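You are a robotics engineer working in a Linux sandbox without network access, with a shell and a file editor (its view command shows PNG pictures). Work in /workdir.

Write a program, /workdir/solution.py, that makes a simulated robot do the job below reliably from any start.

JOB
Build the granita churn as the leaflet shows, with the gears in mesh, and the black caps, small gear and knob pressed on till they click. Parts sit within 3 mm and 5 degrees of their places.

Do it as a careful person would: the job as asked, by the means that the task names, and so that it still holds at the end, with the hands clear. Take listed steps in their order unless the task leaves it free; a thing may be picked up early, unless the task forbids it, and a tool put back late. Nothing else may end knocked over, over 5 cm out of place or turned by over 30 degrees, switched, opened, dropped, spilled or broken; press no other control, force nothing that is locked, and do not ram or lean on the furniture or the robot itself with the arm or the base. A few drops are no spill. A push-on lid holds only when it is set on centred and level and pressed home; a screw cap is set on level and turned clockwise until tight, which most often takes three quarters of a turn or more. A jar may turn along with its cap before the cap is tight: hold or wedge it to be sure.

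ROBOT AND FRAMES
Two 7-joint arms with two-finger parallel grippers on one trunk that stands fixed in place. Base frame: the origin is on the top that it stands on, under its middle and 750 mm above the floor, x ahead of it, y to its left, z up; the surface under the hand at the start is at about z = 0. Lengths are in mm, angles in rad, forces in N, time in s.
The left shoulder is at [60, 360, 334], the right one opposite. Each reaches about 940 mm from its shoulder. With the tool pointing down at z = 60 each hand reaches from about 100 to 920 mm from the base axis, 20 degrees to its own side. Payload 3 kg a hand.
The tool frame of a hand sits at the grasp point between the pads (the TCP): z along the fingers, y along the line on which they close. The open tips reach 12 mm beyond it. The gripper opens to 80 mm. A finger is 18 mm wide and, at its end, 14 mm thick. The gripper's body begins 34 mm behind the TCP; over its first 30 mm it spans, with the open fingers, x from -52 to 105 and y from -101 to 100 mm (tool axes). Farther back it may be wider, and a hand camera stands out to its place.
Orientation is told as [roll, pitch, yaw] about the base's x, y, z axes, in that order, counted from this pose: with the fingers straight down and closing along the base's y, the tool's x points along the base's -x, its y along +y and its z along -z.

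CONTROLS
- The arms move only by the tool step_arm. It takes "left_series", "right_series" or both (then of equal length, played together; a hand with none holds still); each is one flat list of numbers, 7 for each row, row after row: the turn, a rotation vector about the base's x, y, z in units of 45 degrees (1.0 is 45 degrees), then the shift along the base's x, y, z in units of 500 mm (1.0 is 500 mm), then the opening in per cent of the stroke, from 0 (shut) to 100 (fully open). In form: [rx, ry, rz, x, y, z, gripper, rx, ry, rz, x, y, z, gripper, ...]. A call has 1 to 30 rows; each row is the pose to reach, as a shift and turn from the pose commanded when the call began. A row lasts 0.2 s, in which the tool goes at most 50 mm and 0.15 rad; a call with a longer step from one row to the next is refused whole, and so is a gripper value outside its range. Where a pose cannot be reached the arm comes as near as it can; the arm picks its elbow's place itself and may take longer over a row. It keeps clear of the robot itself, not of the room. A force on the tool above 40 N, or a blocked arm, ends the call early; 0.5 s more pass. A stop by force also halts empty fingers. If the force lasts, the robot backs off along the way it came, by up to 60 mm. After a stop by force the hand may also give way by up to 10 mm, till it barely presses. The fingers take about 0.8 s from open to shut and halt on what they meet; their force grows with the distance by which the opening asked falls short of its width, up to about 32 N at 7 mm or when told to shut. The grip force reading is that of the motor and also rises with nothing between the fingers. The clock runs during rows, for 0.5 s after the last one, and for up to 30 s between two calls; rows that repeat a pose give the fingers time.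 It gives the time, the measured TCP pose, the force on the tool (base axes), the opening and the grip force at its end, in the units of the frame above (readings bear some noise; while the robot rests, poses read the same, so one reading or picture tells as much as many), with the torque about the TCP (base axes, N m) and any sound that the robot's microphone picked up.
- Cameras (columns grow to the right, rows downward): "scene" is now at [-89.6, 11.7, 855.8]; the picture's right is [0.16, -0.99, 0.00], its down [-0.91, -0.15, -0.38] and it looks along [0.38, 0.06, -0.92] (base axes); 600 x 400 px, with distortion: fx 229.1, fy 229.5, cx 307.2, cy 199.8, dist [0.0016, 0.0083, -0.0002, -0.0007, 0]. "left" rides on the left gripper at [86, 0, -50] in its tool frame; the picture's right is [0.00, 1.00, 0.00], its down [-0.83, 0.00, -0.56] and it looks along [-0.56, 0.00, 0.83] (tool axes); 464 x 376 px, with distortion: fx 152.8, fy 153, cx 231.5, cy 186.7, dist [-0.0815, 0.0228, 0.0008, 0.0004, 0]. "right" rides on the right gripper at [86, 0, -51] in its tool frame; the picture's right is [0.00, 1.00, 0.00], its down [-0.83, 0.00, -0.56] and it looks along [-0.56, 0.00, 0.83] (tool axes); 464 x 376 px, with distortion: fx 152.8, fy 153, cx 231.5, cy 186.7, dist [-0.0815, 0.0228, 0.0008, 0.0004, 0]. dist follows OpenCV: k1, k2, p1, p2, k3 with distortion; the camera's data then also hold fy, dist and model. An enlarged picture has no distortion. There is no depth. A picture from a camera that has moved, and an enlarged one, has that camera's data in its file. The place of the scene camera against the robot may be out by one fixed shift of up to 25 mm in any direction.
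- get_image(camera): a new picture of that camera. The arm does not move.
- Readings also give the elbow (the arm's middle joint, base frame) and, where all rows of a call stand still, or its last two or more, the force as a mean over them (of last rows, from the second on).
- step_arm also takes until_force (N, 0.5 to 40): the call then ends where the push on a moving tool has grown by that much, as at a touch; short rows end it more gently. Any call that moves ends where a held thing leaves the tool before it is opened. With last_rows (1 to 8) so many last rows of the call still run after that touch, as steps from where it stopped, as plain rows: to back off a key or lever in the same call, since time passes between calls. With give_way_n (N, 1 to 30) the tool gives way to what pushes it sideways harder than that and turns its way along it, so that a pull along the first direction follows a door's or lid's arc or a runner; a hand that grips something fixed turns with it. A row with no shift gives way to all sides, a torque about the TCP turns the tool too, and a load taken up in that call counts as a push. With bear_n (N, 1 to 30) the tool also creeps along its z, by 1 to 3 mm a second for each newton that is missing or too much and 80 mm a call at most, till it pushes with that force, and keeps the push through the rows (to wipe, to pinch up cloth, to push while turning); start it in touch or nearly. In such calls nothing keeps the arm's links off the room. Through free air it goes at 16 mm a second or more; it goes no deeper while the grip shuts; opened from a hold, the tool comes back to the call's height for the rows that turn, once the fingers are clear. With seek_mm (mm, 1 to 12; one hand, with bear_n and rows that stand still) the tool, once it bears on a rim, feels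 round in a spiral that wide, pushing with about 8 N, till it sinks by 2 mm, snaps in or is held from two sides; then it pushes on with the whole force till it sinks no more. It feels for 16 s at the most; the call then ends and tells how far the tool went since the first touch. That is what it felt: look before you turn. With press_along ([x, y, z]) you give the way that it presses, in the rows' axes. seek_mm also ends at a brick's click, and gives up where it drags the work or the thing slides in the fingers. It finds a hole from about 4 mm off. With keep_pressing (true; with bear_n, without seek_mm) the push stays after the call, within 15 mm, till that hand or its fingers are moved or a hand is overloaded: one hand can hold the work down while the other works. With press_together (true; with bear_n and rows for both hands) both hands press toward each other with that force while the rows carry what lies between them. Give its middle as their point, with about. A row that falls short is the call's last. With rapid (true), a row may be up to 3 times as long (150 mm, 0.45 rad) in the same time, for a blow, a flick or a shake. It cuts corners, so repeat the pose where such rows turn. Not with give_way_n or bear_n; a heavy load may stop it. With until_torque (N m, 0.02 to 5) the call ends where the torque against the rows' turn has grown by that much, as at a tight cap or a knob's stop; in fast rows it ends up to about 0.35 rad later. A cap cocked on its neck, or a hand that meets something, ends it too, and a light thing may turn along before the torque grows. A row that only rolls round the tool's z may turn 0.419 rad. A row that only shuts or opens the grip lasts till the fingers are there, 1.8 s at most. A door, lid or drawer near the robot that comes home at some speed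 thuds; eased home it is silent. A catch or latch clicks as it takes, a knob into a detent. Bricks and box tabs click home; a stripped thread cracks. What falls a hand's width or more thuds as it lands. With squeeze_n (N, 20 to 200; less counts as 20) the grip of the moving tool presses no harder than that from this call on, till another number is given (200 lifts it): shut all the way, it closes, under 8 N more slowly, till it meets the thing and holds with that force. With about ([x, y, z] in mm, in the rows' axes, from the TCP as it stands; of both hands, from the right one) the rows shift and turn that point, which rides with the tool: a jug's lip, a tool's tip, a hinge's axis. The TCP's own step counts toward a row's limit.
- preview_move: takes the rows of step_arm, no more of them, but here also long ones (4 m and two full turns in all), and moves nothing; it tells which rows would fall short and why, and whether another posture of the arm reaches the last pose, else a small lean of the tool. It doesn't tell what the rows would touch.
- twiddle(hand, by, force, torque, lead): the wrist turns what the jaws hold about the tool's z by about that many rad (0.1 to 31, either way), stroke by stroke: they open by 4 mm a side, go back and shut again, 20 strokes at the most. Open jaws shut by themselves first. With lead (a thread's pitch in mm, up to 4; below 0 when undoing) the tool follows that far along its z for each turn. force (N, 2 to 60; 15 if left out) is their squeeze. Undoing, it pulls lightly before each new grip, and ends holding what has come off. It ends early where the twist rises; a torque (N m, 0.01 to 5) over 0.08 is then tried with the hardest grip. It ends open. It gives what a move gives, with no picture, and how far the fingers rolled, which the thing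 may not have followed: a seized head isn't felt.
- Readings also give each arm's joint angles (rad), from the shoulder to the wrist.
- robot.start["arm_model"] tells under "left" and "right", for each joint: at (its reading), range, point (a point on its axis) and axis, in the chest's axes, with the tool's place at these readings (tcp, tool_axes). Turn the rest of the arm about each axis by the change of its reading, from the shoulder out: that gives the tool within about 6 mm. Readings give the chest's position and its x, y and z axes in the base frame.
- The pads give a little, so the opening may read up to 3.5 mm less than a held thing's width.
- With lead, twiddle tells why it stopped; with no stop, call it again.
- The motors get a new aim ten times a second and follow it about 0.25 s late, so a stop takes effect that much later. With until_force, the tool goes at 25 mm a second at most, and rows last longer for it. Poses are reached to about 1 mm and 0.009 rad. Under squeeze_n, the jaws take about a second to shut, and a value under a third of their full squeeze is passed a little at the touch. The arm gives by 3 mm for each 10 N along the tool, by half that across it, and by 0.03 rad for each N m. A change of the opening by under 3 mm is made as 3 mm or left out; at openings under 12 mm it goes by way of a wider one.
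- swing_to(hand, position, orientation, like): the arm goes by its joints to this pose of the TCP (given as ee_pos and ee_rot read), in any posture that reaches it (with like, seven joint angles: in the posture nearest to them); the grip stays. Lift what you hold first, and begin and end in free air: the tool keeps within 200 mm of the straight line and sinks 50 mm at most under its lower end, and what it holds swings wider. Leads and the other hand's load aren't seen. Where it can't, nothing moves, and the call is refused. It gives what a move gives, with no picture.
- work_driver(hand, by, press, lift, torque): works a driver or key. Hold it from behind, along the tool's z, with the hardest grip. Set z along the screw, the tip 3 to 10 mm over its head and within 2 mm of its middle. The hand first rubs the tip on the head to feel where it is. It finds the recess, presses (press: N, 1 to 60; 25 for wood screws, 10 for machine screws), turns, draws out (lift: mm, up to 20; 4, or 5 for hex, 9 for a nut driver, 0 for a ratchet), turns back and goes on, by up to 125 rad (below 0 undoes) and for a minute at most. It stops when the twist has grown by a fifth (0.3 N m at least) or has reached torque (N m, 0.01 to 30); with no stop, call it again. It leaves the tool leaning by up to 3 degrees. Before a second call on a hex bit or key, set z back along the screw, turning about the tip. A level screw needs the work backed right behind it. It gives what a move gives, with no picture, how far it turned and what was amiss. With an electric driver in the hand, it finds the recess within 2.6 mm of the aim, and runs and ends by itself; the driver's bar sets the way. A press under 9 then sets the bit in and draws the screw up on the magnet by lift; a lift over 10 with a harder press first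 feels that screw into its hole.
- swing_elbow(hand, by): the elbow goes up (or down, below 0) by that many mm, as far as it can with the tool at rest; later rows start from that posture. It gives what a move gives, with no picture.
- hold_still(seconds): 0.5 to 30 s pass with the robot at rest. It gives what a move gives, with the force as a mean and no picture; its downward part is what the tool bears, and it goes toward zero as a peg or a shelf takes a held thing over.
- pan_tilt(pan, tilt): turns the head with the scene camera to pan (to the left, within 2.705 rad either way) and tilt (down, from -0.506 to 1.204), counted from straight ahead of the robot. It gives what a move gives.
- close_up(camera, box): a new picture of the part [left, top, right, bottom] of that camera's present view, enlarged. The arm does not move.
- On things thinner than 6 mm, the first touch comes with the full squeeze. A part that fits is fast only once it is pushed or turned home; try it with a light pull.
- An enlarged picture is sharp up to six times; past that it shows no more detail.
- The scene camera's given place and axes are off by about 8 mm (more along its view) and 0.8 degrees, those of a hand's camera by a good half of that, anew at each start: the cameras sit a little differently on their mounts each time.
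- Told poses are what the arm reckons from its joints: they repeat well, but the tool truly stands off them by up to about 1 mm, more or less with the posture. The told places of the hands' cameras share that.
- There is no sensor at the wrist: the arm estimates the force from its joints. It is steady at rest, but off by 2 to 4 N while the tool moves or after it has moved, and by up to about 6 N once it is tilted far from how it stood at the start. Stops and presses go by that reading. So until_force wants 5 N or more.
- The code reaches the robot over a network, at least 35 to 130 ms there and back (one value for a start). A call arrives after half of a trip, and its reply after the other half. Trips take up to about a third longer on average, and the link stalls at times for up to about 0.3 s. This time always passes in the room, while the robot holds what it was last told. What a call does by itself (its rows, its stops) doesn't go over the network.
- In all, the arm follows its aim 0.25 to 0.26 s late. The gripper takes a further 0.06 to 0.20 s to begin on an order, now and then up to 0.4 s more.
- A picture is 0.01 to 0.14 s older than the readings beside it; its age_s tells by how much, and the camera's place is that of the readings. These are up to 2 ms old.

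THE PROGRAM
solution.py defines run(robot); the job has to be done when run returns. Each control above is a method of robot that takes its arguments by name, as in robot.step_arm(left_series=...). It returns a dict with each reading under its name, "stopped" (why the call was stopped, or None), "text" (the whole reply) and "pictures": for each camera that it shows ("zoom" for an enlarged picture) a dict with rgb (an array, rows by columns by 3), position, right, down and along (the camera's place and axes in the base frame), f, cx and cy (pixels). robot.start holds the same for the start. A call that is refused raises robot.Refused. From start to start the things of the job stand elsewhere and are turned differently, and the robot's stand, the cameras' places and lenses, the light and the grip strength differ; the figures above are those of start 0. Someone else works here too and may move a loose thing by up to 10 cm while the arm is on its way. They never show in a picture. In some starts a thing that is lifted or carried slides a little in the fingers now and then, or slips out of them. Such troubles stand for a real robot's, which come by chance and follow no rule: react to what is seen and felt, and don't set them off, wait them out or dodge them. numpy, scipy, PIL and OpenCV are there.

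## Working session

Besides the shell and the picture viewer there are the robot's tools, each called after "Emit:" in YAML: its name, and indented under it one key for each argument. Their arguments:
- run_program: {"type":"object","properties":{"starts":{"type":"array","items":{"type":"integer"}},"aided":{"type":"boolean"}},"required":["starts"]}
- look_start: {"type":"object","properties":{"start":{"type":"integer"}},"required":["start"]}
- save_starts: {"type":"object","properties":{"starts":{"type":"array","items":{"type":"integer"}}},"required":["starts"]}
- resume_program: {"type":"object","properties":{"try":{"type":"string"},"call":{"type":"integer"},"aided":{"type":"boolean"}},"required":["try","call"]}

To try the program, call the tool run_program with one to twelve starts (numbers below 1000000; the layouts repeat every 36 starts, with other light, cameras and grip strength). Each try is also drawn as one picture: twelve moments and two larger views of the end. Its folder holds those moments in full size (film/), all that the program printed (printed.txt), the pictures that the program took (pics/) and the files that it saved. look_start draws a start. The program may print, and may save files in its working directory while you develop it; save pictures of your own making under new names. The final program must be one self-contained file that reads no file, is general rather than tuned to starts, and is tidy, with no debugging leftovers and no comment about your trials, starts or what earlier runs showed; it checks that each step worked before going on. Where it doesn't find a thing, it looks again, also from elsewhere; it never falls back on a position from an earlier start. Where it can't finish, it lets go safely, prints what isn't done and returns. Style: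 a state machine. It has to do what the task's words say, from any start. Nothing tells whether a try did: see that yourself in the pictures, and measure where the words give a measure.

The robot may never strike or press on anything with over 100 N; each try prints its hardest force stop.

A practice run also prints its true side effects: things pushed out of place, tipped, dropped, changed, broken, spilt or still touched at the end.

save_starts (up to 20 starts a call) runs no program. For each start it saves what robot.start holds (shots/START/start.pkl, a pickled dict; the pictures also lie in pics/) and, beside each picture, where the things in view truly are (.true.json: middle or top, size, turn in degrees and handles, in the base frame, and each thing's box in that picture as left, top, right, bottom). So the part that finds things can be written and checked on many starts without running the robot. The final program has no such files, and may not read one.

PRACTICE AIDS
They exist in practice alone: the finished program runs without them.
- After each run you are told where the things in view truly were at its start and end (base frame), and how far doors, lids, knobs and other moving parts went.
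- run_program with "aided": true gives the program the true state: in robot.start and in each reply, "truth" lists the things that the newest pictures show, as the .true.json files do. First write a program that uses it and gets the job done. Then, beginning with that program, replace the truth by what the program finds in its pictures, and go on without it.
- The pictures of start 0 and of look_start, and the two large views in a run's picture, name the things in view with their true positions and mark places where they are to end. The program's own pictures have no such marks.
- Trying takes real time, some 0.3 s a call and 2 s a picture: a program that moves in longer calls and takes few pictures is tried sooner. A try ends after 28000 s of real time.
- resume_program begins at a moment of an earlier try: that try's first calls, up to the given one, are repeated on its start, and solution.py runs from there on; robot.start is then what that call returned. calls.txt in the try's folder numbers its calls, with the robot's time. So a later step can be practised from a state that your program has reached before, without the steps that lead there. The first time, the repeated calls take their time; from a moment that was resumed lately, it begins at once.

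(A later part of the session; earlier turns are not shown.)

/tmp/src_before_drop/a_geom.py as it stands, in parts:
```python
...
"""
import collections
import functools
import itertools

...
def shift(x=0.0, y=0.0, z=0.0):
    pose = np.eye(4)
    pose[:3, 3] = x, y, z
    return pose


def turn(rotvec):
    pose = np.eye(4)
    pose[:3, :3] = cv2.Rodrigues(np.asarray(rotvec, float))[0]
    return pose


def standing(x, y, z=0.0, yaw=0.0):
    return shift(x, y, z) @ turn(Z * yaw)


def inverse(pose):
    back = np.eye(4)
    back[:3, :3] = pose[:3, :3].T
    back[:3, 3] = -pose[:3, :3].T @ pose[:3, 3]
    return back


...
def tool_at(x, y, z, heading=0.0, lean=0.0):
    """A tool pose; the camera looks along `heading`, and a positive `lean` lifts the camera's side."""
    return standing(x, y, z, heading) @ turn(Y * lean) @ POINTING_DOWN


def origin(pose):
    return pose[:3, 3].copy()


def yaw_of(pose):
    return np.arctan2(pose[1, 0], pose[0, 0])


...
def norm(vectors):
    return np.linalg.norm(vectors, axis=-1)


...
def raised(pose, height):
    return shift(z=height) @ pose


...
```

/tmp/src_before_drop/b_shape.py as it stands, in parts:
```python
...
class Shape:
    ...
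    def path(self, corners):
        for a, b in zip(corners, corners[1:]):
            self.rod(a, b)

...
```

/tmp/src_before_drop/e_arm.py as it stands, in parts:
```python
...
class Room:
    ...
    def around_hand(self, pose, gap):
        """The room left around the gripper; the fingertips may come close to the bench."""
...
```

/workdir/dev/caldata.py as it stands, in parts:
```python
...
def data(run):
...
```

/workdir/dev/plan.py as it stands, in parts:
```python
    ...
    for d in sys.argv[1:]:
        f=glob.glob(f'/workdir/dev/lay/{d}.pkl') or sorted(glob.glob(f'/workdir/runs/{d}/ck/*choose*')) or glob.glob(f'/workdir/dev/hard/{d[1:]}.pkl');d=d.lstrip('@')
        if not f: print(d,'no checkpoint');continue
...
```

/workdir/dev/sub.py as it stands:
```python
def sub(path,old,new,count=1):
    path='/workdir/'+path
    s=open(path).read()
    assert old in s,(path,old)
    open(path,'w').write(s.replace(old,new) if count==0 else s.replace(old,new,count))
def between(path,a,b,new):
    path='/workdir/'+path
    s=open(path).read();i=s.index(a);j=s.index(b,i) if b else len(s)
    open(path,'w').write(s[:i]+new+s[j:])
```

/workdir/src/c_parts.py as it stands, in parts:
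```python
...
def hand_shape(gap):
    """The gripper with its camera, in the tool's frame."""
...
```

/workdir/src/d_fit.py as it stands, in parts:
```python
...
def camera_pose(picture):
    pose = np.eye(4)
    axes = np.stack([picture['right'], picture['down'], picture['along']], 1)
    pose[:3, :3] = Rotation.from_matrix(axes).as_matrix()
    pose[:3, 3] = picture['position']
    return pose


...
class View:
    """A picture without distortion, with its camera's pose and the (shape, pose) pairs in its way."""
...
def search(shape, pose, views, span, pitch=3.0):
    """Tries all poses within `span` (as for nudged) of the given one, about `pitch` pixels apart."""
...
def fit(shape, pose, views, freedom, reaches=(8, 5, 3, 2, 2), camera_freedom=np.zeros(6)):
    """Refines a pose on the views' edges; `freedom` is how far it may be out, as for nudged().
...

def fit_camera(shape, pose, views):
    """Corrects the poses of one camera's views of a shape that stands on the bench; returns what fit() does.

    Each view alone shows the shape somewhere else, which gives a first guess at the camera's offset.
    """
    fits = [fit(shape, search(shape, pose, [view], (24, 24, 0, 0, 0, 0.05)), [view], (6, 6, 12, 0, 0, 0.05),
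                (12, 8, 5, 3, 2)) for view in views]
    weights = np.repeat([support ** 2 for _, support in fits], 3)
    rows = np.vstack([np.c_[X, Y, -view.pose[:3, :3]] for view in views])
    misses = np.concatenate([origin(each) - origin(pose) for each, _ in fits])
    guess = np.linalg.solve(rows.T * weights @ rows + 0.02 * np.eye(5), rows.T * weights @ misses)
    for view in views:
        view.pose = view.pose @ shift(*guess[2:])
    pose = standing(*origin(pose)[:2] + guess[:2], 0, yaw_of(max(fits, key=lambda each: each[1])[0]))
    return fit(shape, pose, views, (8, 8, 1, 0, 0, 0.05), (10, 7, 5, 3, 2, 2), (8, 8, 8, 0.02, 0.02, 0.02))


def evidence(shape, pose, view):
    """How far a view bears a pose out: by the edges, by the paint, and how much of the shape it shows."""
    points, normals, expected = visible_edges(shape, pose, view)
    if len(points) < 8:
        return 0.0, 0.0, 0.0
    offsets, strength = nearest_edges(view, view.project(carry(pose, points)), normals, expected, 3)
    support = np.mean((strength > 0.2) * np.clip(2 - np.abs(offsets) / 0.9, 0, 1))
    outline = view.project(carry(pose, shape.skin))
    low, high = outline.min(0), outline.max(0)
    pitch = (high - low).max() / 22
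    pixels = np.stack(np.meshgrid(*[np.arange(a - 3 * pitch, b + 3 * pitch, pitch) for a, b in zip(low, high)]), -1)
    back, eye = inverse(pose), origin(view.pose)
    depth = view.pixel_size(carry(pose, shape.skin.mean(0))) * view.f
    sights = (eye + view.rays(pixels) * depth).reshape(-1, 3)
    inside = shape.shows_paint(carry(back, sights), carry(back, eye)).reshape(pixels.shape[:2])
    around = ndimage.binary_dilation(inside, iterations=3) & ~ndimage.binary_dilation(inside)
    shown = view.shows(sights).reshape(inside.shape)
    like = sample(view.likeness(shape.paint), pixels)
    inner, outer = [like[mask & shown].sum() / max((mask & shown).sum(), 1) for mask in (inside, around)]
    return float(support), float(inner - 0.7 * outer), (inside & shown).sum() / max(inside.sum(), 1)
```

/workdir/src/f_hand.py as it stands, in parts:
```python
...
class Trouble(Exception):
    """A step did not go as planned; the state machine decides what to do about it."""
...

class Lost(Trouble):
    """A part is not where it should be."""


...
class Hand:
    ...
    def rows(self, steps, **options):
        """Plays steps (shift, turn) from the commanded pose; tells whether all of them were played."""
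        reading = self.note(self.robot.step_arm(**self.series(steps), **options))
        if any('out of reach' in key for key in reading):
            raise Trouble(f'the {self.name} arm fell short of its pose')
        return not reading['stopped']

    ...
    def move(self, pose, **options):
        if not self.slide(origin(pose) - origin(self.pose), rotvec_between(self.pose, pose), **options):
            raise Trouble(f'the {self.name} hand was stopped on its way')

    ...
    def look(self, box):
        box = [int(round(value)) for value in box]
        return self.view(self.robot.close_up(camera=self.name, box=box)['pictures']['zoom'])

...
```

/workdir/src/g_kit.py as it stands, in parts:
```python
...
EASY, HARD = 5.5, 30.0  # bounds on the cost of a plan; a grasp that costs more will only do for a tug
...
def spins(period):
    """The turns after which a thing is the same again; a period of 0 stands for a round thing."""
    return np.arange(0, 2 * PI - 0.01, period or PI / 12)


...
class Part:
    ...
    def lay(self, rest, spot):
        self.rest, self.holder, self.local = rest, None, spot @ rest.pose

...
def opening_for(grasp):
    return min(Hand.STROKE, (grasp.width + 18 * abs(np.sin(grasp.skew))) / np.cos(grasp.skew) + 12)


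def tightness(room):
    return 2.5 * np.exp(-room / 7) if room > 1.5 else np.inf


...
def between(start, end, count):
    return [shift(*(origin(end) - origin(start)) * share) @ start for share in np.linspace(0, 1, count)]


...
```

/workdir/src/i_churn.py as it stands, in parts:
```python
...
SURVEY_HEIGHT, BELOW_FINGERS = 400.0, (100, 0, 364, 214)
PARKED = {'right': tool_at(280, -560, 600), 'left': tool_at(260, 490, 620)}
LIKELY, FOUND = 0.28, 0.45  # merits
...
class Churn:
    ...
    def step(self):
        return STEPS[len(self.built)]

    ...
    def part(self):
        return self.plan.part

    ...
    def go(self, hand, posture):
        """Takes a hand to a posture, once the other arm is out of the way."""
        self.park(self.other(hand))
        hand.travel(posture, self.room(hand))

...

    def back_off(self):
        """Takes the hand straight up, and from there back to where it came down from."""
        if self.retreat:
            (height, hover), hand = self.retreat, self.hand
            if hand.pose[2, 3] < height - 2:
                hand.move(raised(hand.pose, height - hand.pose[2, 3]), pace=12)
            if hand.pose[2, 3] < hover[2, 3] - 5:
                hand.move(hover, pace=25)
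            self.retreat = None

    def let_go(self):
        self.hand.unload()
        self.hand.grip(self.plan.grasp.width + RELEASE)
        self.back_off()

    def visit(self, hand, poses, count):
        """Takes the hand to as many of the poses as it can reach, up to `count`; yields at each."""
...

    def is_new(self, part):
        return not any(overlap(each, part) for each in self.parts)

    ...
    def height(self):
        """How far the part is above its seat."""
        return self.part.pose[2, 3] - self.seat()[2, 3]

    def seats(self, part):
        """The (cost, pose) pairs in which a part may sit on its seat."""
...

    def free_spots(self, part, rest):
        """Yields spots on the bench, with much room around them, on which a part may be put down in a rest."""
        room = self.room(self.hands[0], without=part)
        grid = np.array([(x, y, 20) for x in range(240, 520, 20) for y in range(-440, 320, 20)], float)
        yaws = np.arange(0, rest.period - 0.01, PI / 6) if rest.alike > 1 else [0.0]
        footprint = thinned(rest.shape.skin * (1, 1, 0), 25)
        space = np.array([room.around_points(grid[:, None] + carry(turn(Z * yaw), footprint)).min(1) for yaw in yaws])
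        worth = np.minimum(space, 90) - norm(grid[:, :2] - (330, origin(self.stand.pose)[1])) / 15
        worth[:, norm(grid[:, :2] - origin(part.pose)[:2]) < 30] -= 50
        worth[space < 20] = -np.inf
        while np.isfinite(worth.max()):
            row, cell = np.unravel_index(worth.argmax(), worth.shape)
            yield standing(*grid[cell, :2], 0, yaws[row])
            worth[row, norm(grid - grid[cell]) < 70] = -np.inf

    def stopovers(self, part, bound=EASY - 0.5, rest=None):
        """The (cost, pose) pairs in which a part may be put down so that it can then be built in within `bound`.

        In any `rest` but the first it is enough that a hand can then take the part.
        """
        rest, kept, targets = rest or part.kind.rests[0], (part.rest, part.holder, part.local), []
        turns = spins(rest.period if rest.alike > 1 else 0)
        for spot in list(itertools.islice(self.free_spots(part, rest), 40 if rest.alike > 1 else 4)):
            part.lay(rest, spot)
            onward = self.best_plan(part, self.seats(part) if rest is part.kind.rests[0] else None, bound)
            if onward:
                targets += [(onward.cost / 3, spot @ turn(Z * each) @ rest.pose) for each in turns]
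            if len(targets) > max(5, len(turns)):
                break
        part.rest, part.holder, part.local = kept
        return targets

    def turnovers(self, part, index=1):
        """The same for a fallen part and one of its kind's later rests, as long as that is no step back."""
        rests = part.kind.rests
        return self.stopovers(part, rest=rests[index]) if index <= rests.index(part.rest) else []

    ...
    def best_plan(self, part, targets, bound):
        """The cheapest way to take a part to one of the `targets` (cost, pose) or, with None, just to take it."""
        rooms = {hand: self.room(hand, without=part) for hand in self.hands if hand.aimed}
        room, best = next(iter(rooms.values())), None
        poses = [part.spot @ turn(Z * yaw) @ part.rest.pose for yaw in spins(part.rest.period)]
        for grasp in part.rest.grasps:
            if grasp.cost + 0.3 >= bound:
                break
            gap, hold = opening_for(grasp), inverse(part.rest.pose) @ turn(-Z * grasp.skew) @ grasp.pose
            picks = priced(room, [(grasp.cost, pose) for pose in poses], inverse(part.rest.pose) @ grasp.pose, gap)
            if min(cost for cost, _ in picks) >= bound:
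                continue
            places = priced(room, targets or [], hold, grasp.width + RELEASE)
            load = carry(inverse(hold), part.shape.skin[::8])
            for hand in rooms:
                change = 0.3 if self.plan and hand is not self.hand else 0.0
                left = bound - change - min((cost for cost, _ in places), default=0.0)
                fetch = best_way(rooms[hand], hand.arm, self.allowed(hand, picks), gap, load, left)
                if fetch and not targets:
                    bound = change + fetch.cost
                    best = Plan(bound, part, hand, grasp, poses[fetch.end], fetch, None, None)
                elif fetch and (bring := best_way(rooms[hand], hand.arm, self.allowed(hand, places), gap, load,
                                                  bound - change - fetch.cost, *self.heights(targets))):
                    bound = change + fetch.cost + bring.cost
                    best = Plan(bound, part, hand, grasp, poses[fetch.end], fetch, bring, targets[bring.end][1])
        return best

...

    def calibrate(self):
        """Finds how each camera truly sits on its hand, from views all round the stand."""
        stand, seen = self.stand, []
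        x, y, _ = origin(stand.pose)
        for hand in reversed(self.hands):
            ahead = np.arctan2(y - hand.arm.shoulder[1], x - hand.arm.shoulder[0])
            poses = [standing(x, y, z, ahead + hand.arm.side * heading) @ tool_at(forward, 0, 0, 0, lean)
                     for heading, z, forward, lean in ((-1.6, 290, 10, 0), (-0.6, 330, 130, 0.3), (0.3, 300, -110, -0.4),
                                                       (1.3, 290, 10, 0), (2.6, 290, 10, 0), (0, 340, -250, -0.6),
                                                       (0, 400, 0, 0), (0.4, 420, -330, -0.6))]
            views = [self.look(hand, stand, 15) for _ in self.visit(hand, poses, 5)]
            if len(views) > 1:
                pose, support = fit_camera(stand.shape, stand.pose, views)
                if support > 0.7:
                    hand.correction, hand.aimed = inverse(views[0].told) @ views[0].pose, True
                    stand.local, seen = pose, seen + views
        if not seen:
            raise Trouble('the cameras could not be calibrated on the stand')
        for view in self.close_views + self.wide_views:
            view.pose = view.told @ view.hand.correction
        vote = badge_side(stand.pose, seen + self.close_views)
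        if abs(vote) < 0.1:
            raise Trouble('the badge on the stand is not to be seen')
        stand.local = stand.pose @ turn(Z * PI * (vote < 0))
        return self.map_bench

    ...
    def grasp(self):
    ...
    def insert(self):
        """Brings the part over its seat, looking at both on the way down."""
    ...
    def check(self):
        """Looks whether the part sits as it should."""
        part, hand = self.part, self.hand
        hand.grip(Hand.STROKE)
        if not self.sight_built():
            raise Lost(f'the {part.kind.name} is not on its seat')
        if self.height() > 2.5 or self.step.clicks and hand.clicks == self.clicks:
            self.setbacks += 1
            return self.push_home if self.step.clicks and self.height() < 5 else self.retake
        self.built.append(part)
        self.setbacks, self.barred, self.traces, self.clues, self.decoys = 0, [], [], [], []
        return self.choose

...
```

```bash
cd /workdir; cat > /tmp/e1.py <<'E'
import sys;sys.path.insert(0,'/workdir/dev')
from sub import *
sub('src/f_hand.py','''class Lost(Trouble):''','''class FellShort(Trouble):
    """An arm could not go all the way."""


class Lost(Trouble):''')
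sub('src/f_hand.py',"raise Trouble(f'the {self.name} arm fell short of its pose')","raise FellShort(f'the {self.name} arm fell short of its pose')")
sub('src/a_geom.py','import collections\n','import collections\nimport contextlib\n')
between('src/i_churn.py','    def back_off(self):','    def let_go(self):','''    def back_off(self):
        """Takes the hand straight up, and from there as far back to where it came down from as the arm will go."""
        if self.retreat:
            (height, hover), hand = self.retreat, self.hand
            with contextlib.suppress(FellShort):
                if hand.pose[2, 3] < height - 2:
                    hand.move(raised(hand.pose, height - hand.pose[2, 3]), pace=12)
            with contextlib.suppress(FellShort):
                if hand.pose[2, 3] < hover[2, 3] - 5:
                    hand.move(hover, pace=25)
            self.retreat = None

''')
# calibration: the hand with the better round first
between('src/i_churn.py','    def calibrate(self):','        if not seen:','''    def calibrate(self):
        """Finds how each camera truly sits on its hand, from views all round the stand.

        The hand that gets farther round it also tells where the stand is.
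        """
        stand, seen = self.stand, []
        rounds = [self.views_round_stand(hand) for hand in reversed(self.hands)]
        for views in sorted(filter(None, rounds), key=lambda views: norm(np.mean([view.pose[:2, 0] for view in views], 0))):
            pose, support = fit_camera(stand.shape, stand.pose, views, bool(seen))
            if support > 0.7 and len(views) > 1:
                hand = views[0].hand
                hand.correction, hand.aimed = inverse(views[0].told) @ views[0].pose, True
                stand.local, seen = pose, seen + views
''')
sub('src/i_churn.py','''    def is_new(self, part):''','''    def views_round_stand(self, hand):
        x, y, _ = origin(self.stand.pose)
        ahead = np.arctan2(y - hand.arm.shoulder[1], x - hand.arm.shoulder[0])
        poses = [standing(x, y, z, ahead + hand.arm.side * heading) @ tool_at(forward, 0, 0, 0, lean)
                 for heading, z, forward, lean in ROUND_THE_STAND]
        return [self.look(hand, self.stand, 15) for _ in self.visit(hand, poses, 5)]

    def is_new(self, part):''')
sub('src/i_churn.py','''PARKED = {''','''ROUND_THE_STAND = ((-1.6, 290, 10, 0), (-0.6, 330, 130, 0.3), (0.3, 300, -110, -0.4), (1.3, 290, 10, 0),
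                   (2.6, 290, 10, 0), (0, 340, -250, -0.6), (0, 400, 0, 0), (0.4, 420, -330, -0.6))
PARKED = {''')
between('src/d_fit.py','def fit_camera(','def evidence(','''def fit_camera(shape, pose, views, known):
    """Corrects the poses of one camera's views of a shape that stands on the bench; returns what fit() does.

    Each view alone shows the shape somewhere else, which gives a first guess at the camera's offset
    and, unless that is well `known`, at the shape's place.
    """
    fits = [fit(shape, search(shape, pose, [view], (24, 24, 0, 0, 0, 0.05)), [view], (6, 6, 12, 0, 0, 0.05),
                (12, 8, 5, 3, 2)) for view in views]
    weights = np.repeat([support ** 2 for _, support in fits], 3)
    rows = np.vstack([np.c_[X, Y, -view.pose[:3, :3]] for view in views]) * np.r_[[not known] * 2, 1, 1, 1]
    misses = np.concatenate([origin(each) - origin(pose) for each, _ in fits])
    guess = np.linalg.solve(rows.T * weights @ rows + 0.02 * np.eye(5), rows.T * weights @ misses)
    for view in views:
        view.pose = view.pose @ shift(*guess[2:])
    pose = standing(*origin(pose)[:2] + guess[:2], 0, yaw_of(max(fits, key=lambda each: each[1])[0]))
    freedom = (0.25, 0.25, 0.25, 0, 0, 0.05) if known else (8, 8, 1, 0, 0, 0.05)
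    return fit(shape, pose, views, freedom, (10, 7, 5, 3, 2, 2), (8, 8, 8, 0.02, 0.02, 0.02))


''')
sub('src/i_churn.py','''        if self.height() > 2.5 or self.step.clicks and hand.clicks == self.clicks:
''','''        clicked = hand.clicks != self.clicks
        if self.height() > (4 if clicked else 2.5) or self.step.clicks and not clicked:
''')
between('src/i_churn.py','    def stopovers(self','    def turnovers(self','''    def holds(self, part, room):
        """The tool poses, in the part's frame, by which it is held or for which there is room."""
        if part.holder:
            return [inverse(part.local)]
        spots = [part.spot @ turn(Z * yaw) for yaw in spins(part.rest.period)]
        fitting = (grasp for grasp in part.rest.grasps
                   if any(room.around_hand(spot @ grasp.pose, opening_for(grasp)) > 1.5 for spot in spots))
        return [hold_of(part.rest, grasp) for grasp in itertools.islice(fitting, 12)]

    def stopovers(self, part, bound=EASY - 0.5, rest=None):
        """The (cost, pose) pairs in which a part may be put down so that it can then be built in within `bound`.

        In any `rest` but the first it is enough that a hand can then take the part.
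        """
        rest, kept, targets = rest or part.kind.rests[0], (part.rest, part.holder, part.local), []
        room = self.room(self.hands[0], without=part)
        holds = self.holds(part, room)
        poses = [turn(Z * yaw) @ rest.pose for yaw in spins(rest.period if rest.alike > 1 else 0)]
        spots = (spot for spot in itertools.islice(self.free_spots(part, rest, room), 250)
                 if any(room.around_hand(spot @ pose @ hold, 40) > 4 for pose in poses for hold in holds))
        for spot in list(itertools.islice(spots, 40 if rest.alike > 1 else 4)):
            part.lay(rest, spot)
            onward = self.best_plan(part, self.seats(part) if rest is part.kind.rests[0] else None, bound)
            if onward:
                targets += [(onward.cost / 3, spot @ pose) for pose in poses]
            if len(targets) > max(5, len(poses)):
                break
        part.rest, part.holder, part.local = kept
        return targets

''')
sub('src/i_churn.py','''    def free_spots(self, part, rest):
        """Yields spots on the bench, with much room around them, on which a part may be put down in a rest."""
        room = self.room(self.hands[0], without=part)
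''','''    def free_spots(self, part, rest, room):
        """Yields spots on the bench, with much room around them, on which a part may be put down in a rest."""
''')
sub('src/i_churn.py',"gap, hold = opening_for(grasp), inverse(part.rest.pose) @ turn(-Z * grasp.skew) @ grasp.pose","gap, hold = opening_for(grasp), hold_of(part.rest, grasp)")
sub('src/g_kit.py','''def tightness(room):''','''def hold_of(rest, grasp):
    """The tool's pose in the frame of the part, once the fingers have closed on it."""
    return inverse(rest.pose) @ turn(-Z * grasp.skew) @ grasp.pose


def tightness(room):''')
E
python3 /tmp/e1.py; cat dev/caltest.py; cd dev; timeout 500 python3 plan.py @f0_1 2>&1 | cut -c1-900
```

```text
from caldata import *
fit=debug._fit
def old(shape,pose0,views):
    for offset in np.vstack([0 * X, 4 * np.eye(3), -4 * np.eye(3)]):
        for view in views: view.pose = view.told @ shift(*offset)
        pose, support = fit(shape, pose0, views, (8, 8, 1, 0, 0, 0.05), (20, 14, 10, 7, 5, 3, 2, 2),(8, 8, 8, 0.02, 0.02, 0.02))
        if support>.75: break
    return support
def new(shape,pose0,views):
    for view in views: view.pose=view.told
    fits=[fit(shape,search(shape,pose0,[v],(24,24,0,0,0,0.05)),[v],(6,6,12,0,0,0.05),(12,8,5,3,2)) for v in views]
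    w=np.repeat([s**2 for _,s in fits],3)
    rows=np.vstack([np.c_[np.eye(3)[:,:2],-v.told[:3,:3]] for v in views])
    b=np.concatenate([origin(p)-origin(pose0) for p,_ in fits])
    sol=np.linalg.solve(rows.T*w@rows+0.02*np.eye(5),rows.T*w@b)
    best=max(fits,key=lambda e:e[1])[0]
    pose=standing(*origin(pose0)[:2]+sol[:2],0,yaw_of(best))
    for view in views: view.pose = view.told @ shift(*sol[2:])
    pose, support = fit(shape, pose, views, (8, 8, 1, 0, 0, 0.05), (10, 7, 5, 3, 2, 2),(8, 8, 8, 0.02, 0.02, 0.02))
    return support,np.round([s for _,s in fits],2)
dice=np.random.default_rng(0)
for run in sorted(glob.glob('/workdir/runs/0[34][0269]*')):
    try: c,o=data(run)
    except Exception as e: continue
    s=''
    for h in c.hands:
        ds=o[h.name[0]]
        if len(ds)<2: continue
        for k in range(2):
            err=dice.normal(size=6)*(4,4,5,.008,.008,.008)*k;h.mounts=h.mounts[:1]
            views=[]
            for d in ds:
                told=camera_pose(d);v=View(d,nudged(told,err),[(hand_shape(80),told@inverse(h.mount))],h.wood);v.told=v.pose;views.append(v)
            p0=standing(*(np.array(c.cand[:2])+dice.normal(size=2)*5*k),0,np.radians(c.cand[2]))
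            t=time.time();n=new(STAND.shape,p0,views);t=time.time()-t
            s+=f' | {len(ds)} {old(STAND.shape,p0,views):.2f} {n[0]:.2f}'+(f' {n[1]}' if n[0]<.75 else '')
    print(run[-12:],s,round(t,1),flush=True)
f0_1 13s cap>b1 l c4.5 g0.5 w19 l36/54 6s | cap r c3.4 g0.0 w19 l45/45 1s | knob>b0 r c9.1 g5.5 w18 l0/0 3s | knob r c4.3 g0.4 w18 l37/51 1s
```

```bash
cd /workdir; cat > /tmp/e1.py <<'E'
import sys;sys.path.insert(0,'/workdir/dev')
from sub import *
sub('src/d_fit.py','''    pose = standing(*origin(pose)[:2] + guess[:2], 0, yaw_of(max(fits, key=lambda each: each[1])[0]))
    freedom = (0.25, 0.25, 0.25, 0, 0, 0.05) if known else (8, 8, 1, 0, 0, 0.05)
''','''    if not known:
        pose = standing(*origin(pose)[:2] + guess[:2], 0, yaw_of(max(fits, key=lambda each: each[1])[0]))
    freedom = (0.25, 0.25, 0.25, 0, 0, 0.002) if known else (8, 8, 1, 0, 0, 0.05)
''')
E
python3 /tmp/e1.py; cat dev/caldata.py; cat > dev/caltest2.py <<'E'
from caldata import *
for run in sorted(glob.glob('/workdir/runs/04[034]*')):
    try: c,o=data(run)
    except Exception as e: continue
    def mk(h):
        vs=[]
        for d in o[h.name[0]]:
            told=camera_pose(d);v=View(d,told,[(hand_shape(80),told@inverse(h.mount))],h.wood);v.told=told;v.hand=h;vs.append(v)
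        return vs
    lib.fit=debug._fit
    sp=lambda vs:norm(np.mean([v.pose[:2,0] for v in vs],0))
    R=sorted(filter(None,[mk(h) for h in c.hands]),key=sp)
    if len(R)<2: continue
    p0=standing(*c.cand[:2],0,np.radians(c.cand[2]))
    p,s=fit_camera(STAND.shape,p0,R[0],False);txt=f'{run[-12:]} {R[0][0].hand.name[0]} n{len(R[0])},{len(R[1])} sp {sp(R[0]):.2f},{sp(R[1]):.2f} s{s:.2f}'
    for known in (False,True):
        vs=mk(R[1][0].hand);q,s=fit_camera(STAND.shape,p,vs,known);txt+=f' | {s:.2f} d{p6(inverse(p)@q)[[0,1,2,5]]} c{p6(inverse(vs[0].told)@vs[0].pose)}'
    print(txt,flush=True)
E
cd dev; timeout 560 python3 caltest2.py 2>&1 | cut -c1-260
```

```text
from off import *
import json,re
def pic(f):
    d=json.load(open(f[:-4]+'.json'));d['rgb']=cv2.imread(f)[...,::-1].copy();return d
def data(run):
    L=open(run+'/log.txt').read().split('\n')
    i=max(k for k,l in enumerate(L) if 'STATE calibrate' in l);j=next(k for k,l in enumerate(L) if 'walls' in l)
    n0=int(L[i].split()[-1]);n1=int(L[j+1].split()[-1])
    calls=[l.split() for l in open(run+'/calls.txt')]
    zi=[k for k,c in enumerate([c for c in calls if c and c[-1]=='close_up']) if n0<int(c[0])<=n1]
    zooms=sorted(glob.glob(run+'/pics/*zoom.png'),key=lambda f:int(os.path.basename(f).split('_')[0]))
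    sw=[(l.split()[2],np.array(eval(re.search(r'-> (\[[^]]*\])',l)[1]))) for l in L[i:j] if 'swing' in l and '->' in l and 'REFUSED' not in l]
    c=load((sorted(glob.glob(run+'/ck/*choose.pkl')) or ['/workdir/runs/040_start82/ck/'+sorted(os.listdir('/workdir/runs/040_start82/ck'))[0]])[0]);out={'l':[],'r':[]}
    for k in zi:
        d=pic(zooms[k]);T=camera_pose(d)
        e,h=min((norm(origin(T@inverse(c.hands[h=='l'].mount))-p),h) for h,p in sw)
        if e<6: out[h].append(d)
    c.cand=eval(re.search(r'stand (\[.*\])',L[i-1])[1].replace('np.float64',''))[0][2]
    return c,out
if __name__=='__main__':
    for run in sorted(glob.glob('/workdir/runs/04[02]*')): c,o=data(run);print(run,len(o['l']),len(o['r']))
040_start103 r n5,3 sp 0.24,0.99 s0.92 | 0.95 d[ 0.97  2.05  0.02 -0.09] c[-1.71 -0.91  0.24  0.13 -0.3   0.15] | 0.93 d[ 0.08  0.05 -0.   -0.04] c[-0.08 -0.02  1.25  0.19 -0.26  0.12]
040_start105 r n5,5 sp 0.23,0.23 s0.95 | 0.97 d[0.33 0.4  1.12 0.13] c[ 0.48  0.37  3.61 -0.05  0.05 -0.12] | 0.96 d[0.25 0.36 0.22 0.02] c[ 1.03 -0.71  4.19 -0.17 -0.08 -0.07]
040_start106 r n5,5 sp 0.24,0.24 s0.96 | 0.94 d[ 0.58  0.07  0.78 -0.69] c[ -0.74  -2.17 -11.88  -0.11  -0.13   0.04] | 0.92 d[ 0.45 -0.01  0.12 -0.05] c[ -2.33  -2.96 -11.42  -0.2    0.33  -0.39]
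/040_start78 r n5,3 sp 0.24,0.99 s0.95 | 0.91 d[-1.42  0.97 -0.27 -0.14] c[ 5.85 -4.93 -3.42 -0.37 -0.21  0.22] | 0.90 d[-0.08  0.03 -0.    0.  ] c[ 6.94 -5.43 -4.57 -0.4  -0.18  0.14]
/040_start82 r n5,3 sp 0.24,0.99 s0.90 | 0.88 d[-0.65  1.02  0.34  0.39] c[ 1.37 -1.67 -8.07  0.36  0.35  0.01] | 0.87 d[-0.    0.03  0.01  0.04] c[ 2.03 -1.19 -7.17  0.4   0.27  0.28]
/040_start91 l n5,5 sp 0.24,0.24 s0.96 | 0.90 d[-0.91  0.14 -0.32 -0.22] c[-0.95 -3.16 -2.27 -0.04  0.07 -0.09] | 0.89 d[-0.77  0.1  -0.08 -0.04] c[-1.68 -3.1  -2.53 -0.06  0.25 -0.16]
/040_start93 l n5,5 sp 0.24,0.24 s0.96 | 0.96 d[ 0.01 -1.23 -0.43 -0.45] c[ 4.9  -1.17  7.24  0.07 -0.33  0.89] | 0.94 d[-0.01 -0.98 -0.07 -0.01] c[ 4.15 -0.32  7.02  0.2  -0.04  0.54]
043_start101 l n5,5 sp 0.24,0.24 s0.93 | 0.97 d[ 0.13  0.62 -0.88 -0.16] c[-2.5   1.55 -1.74  0.12 -0.21 -0.35] | 0.96 d[ 0.08  0.52 -0.16 -0.03] c[-2.64  1.98 -2.42  0.12 -0.15 -0.46]
043_start139 r n5,3 sp 0.24,0.99 s0.96 | 0.92 d[0.79 1.29 0.02 0.03] c[  1.12  -0.82 -16.21  -0.05  -0.01  -0.02] | 0.91 d[ 0.05  0.02  0.01 -0.02] c[  2.11  -0.18 -15.48  -0.02  -0.01   0.04]
/043_start63 r n5,5 sp 0.24,0.24 s0.92 | 0.96 d[-0.41 -1.25  1.17  0.01] c[ 2.15 -5.03 -8.61 -0.31 -0.39 -0.23] | 0.93 d[-0.32 -1.08  0.07 -0.06] c[ 2.58 -5.75 -7.73 -0.35 -0.5  -0.17]
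/043_start64 r n5,3 sp 0.24,0.99 s0.92 | 0.93 d[-0.24 -0.94  0.5  -0.32] c[ 3.99 -3.69  4.63 -0.1   0.15  0.45] | 0.91 d[ 0.   -0.03  0.02 -0.05] c[ 2.9  -4.33  4.78 -0.1   0.23  0.21]
/043_start66 r n5,5 sp 0.24,0.24 s0.97 | 0.97 d[-0.18 -1.14  1.34  0.2 ] c[-0.01  0.33  3.25  0.03 -0.11 -0.11] | 0.92 d[-0.15 -0.95  0.05  0.03] c[ 0.51 -0.38  4.35  0.   -0.26  0.01]
/043_start68 l n5,5 sp 0.24,0.24 s0.97 | 0.94 d[ 0.3  -0.04  0.26 -0.45] c[-5.56 -4.   -5.29  0.15 -0.01  0.13] | 0.94 d[ 0.21  0.02  0.03 -0.03] c[-6.55 -4.13 -5.07  0.14  0.29 -0.16]
/043_start71 l n5,5 sp 0.24,0.24 s0.93 | 0.95 d[-1.33 -0.63 -0.5  -0.45] c[ 4.35 -3.91  0.13 -0.54 -0.19  0.08] | 0.89 d[-1.11 -0.42 -0.1  -0.03] c[ 2.13 -3.24 -0.2  -0.45  0.32 -0.07]
044_start101 l n5,5 sp 0.23,0.24 s0.93 | 0.97 d[ 0.39  0.57 -0.12 -0.25] c[-2.68  1.67 -2.17  0.09 -0.11 -0.35] | 0.96 d[ 0.31  0.52 -0.01 -0.04] c[-3.09  1.7  -2.3   0.08  0.03 -0.51]
044_start123 l n5,5 sp 0.24,0.24 s0.96 | 0.97 d[ 0.09  0.46 -1.21  0.01] c[ 0.3  -1.46  2.79 -0.03  0.22 -0.43] | 0.96 d[ 0.08  0.35 -0.16 -0.01] c[ 0.46 -0.72  1.84  0.01  0.18 -0.42]
044_start130 l n5,5 sp 0.24,0.24 s0.95 | 0.96 d[-0.19  0.18 -1.68  0.66] c[ 2.64 -0.31  3.45  0.16 -0.62  0.14] | 0.92 d[-0.18  0.17 -0.06  0.05] c[ 3.85  0.17  1.99  0.04 -1.02  0.56]
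044_start139 r n5,3 sp 0.24,0.99 s0.95 | 0.90 d[-0.23  3.64 -0.14 -0.39] c[ -1.81  -0.27 -15.72  -0.04   0.05  -0.06] | 0.84 d[-0.02  0.03 -0.   -0.05] c[  1.46   0.28 -15.66   0.01   0.18  -0.36]
/044_start66 r n5,5 sp 0.24,0.24 s0.96 | 0.96 d[-0.11 -1.27  2.31  0.07] c[-0.73 -0.48  3.37 -0.08  0.13 -0.3 ] | 0.83 d[-0.1  -0.85  0.04 -0.  ] c[-0.07 -1.41  5.42 -0.08 -0.04 -0.24]
/044_start94 l n5,5 sp 0.24,0.24 s0.91 | 0.96 d[-1.49 -0.16  0.44  0.74] c[4.49 1.33 2.45 0.13 0.31 0.14] | 0.90 d[-0.97 -0.11  0.03  0.  ] c[ 5.49  0.16  2.58 -0.06 -0.15  0.71]
```

```bash
cd /workdir; cat > /tmp/e1.py <<'E'
import sys;sys.path.insert(0,'/workdir/dev')
from sub import *
sub('src/d_fit.py','(0.25, 0.25, 0.25, 0, 0, 0.002) if known','(1, 1, 1, 0, 0, 0.015) if known')
E
python3 /tmp/e1.py; cd dev; timeout 560 python3 caltest2.py 2>&1 | cut -c1-260 | grep -E "n5,3|start66|start130"; cd ..; cp dev/stub.py solution.py; cat dev/drops.txt
```

```text
040_start103 r n5,3 sp 0.24,0.99 s0.92 | 0.95 d[ 0.97  2.05  0.02 -0.09] c[-1.71 -0.91  0.24  0.13 -0.3   0.15] | 0.95 d[ 0.61  0.73 -0.08 -0.15] c[-0.46 -0.51  0.76  0.17 -0.31  0.2 ]
/040_start78 r n5,3 sp 0.24,0.99 s0.95 | 0.91 d[-1.42  0.97 -0.27 -0.14] c[ 5.85 -4.93 -3.42 -0.37 -0.21  0.22] | 0.91 d[-0.77  0.33 -0.   -0.08] c[ 6.51 -5.03 -4.08 -0.39 -0.19  0.19]
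/040_start82 r n5,3 sp 0.24,0.99 s0.90 | 0.88 d[-0.65  1.02  0.34  0.39] c[ 1.37 -1.67 -8.07  0.36  0.35  0.01] | 0.88 d[-0.12  0.54  0.17  0.34] c[ 1.89 -1.28 -7.61  0.4   0.33  0.06]
043_start139 r n5,3 sp 0.24,0.99 s0.96 | 0.92 d[0.79 1.29 0.02 0.03] c[  1.12  -0.82 -16.21  -0.05  -0.01  -0.02] | 0.91 d[ 0.37  0.3   0.1  -0.12] c[  2.04  -0.4  -15.8   -0.04  -0.05   0.11]
/043_start64 r n5,3 sp 0.24,0.99 s0.92 | 0.93 d[-0.24 -0.94  0.5  -0.32] c[ 3.99 -3.69  4.63 -0.1   0.15  0.45] | 0.93 d[-0.06 -0.37  0.22 -0.24] c[ 3.4  -4.1   4.66 -0.1   0.17  0.38]
/043_start66 r n5,5 sp 0.24,0.24 s0.97 | 0.97 d[-0.18 -1.14  1.34  0.2 ] c[-0.01  0.33  3.25  0.03 -0.11 -0.11] | 0.97 d[-0.17 -1.14  1.4   0.18] c[-0.02  0.41  3.22  0.04 -0.11 -0.1 ]
044_start130 l n5,5 sp 0.24,0.24 s0.95 | 0.96 d[-0.19  0.18 -1.68  0.66] c[ 2.64 -0.31  3.45  0.16 -0.62  0.14] | 0.95 d[-0.2   0.17 -1.15  0.61] c[ 2.7  -0.05  2.99  0.15 -0.64  0.17]
044_start139 r n5,3 sp 0.24,0.99 s0.95 | 0.90 d[-0.23  3.64 -0.14 -0.39] c[ -1.81  -0.27 -15.72  -0.04   0.05  -0.06] | 0.89 d[-0.25  0.58 -0.07 -0.47] c[  1.3    0.35 -15.51   0.01   0.03  -0.  ]
/044_start66 r n5,5 sp 0.24,0.24 s0.96 | 0.96 d[-0.11 -1.27  2.31  0.07] c[-0.73 -0.48  3.37 -0.08  0.13 -0.3 ] | 0.96 d[-0.13 -1.26  2.05  0.05] c[-0.6  -0.68  3.55 -0.1   0.11 -0.3 ]
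```

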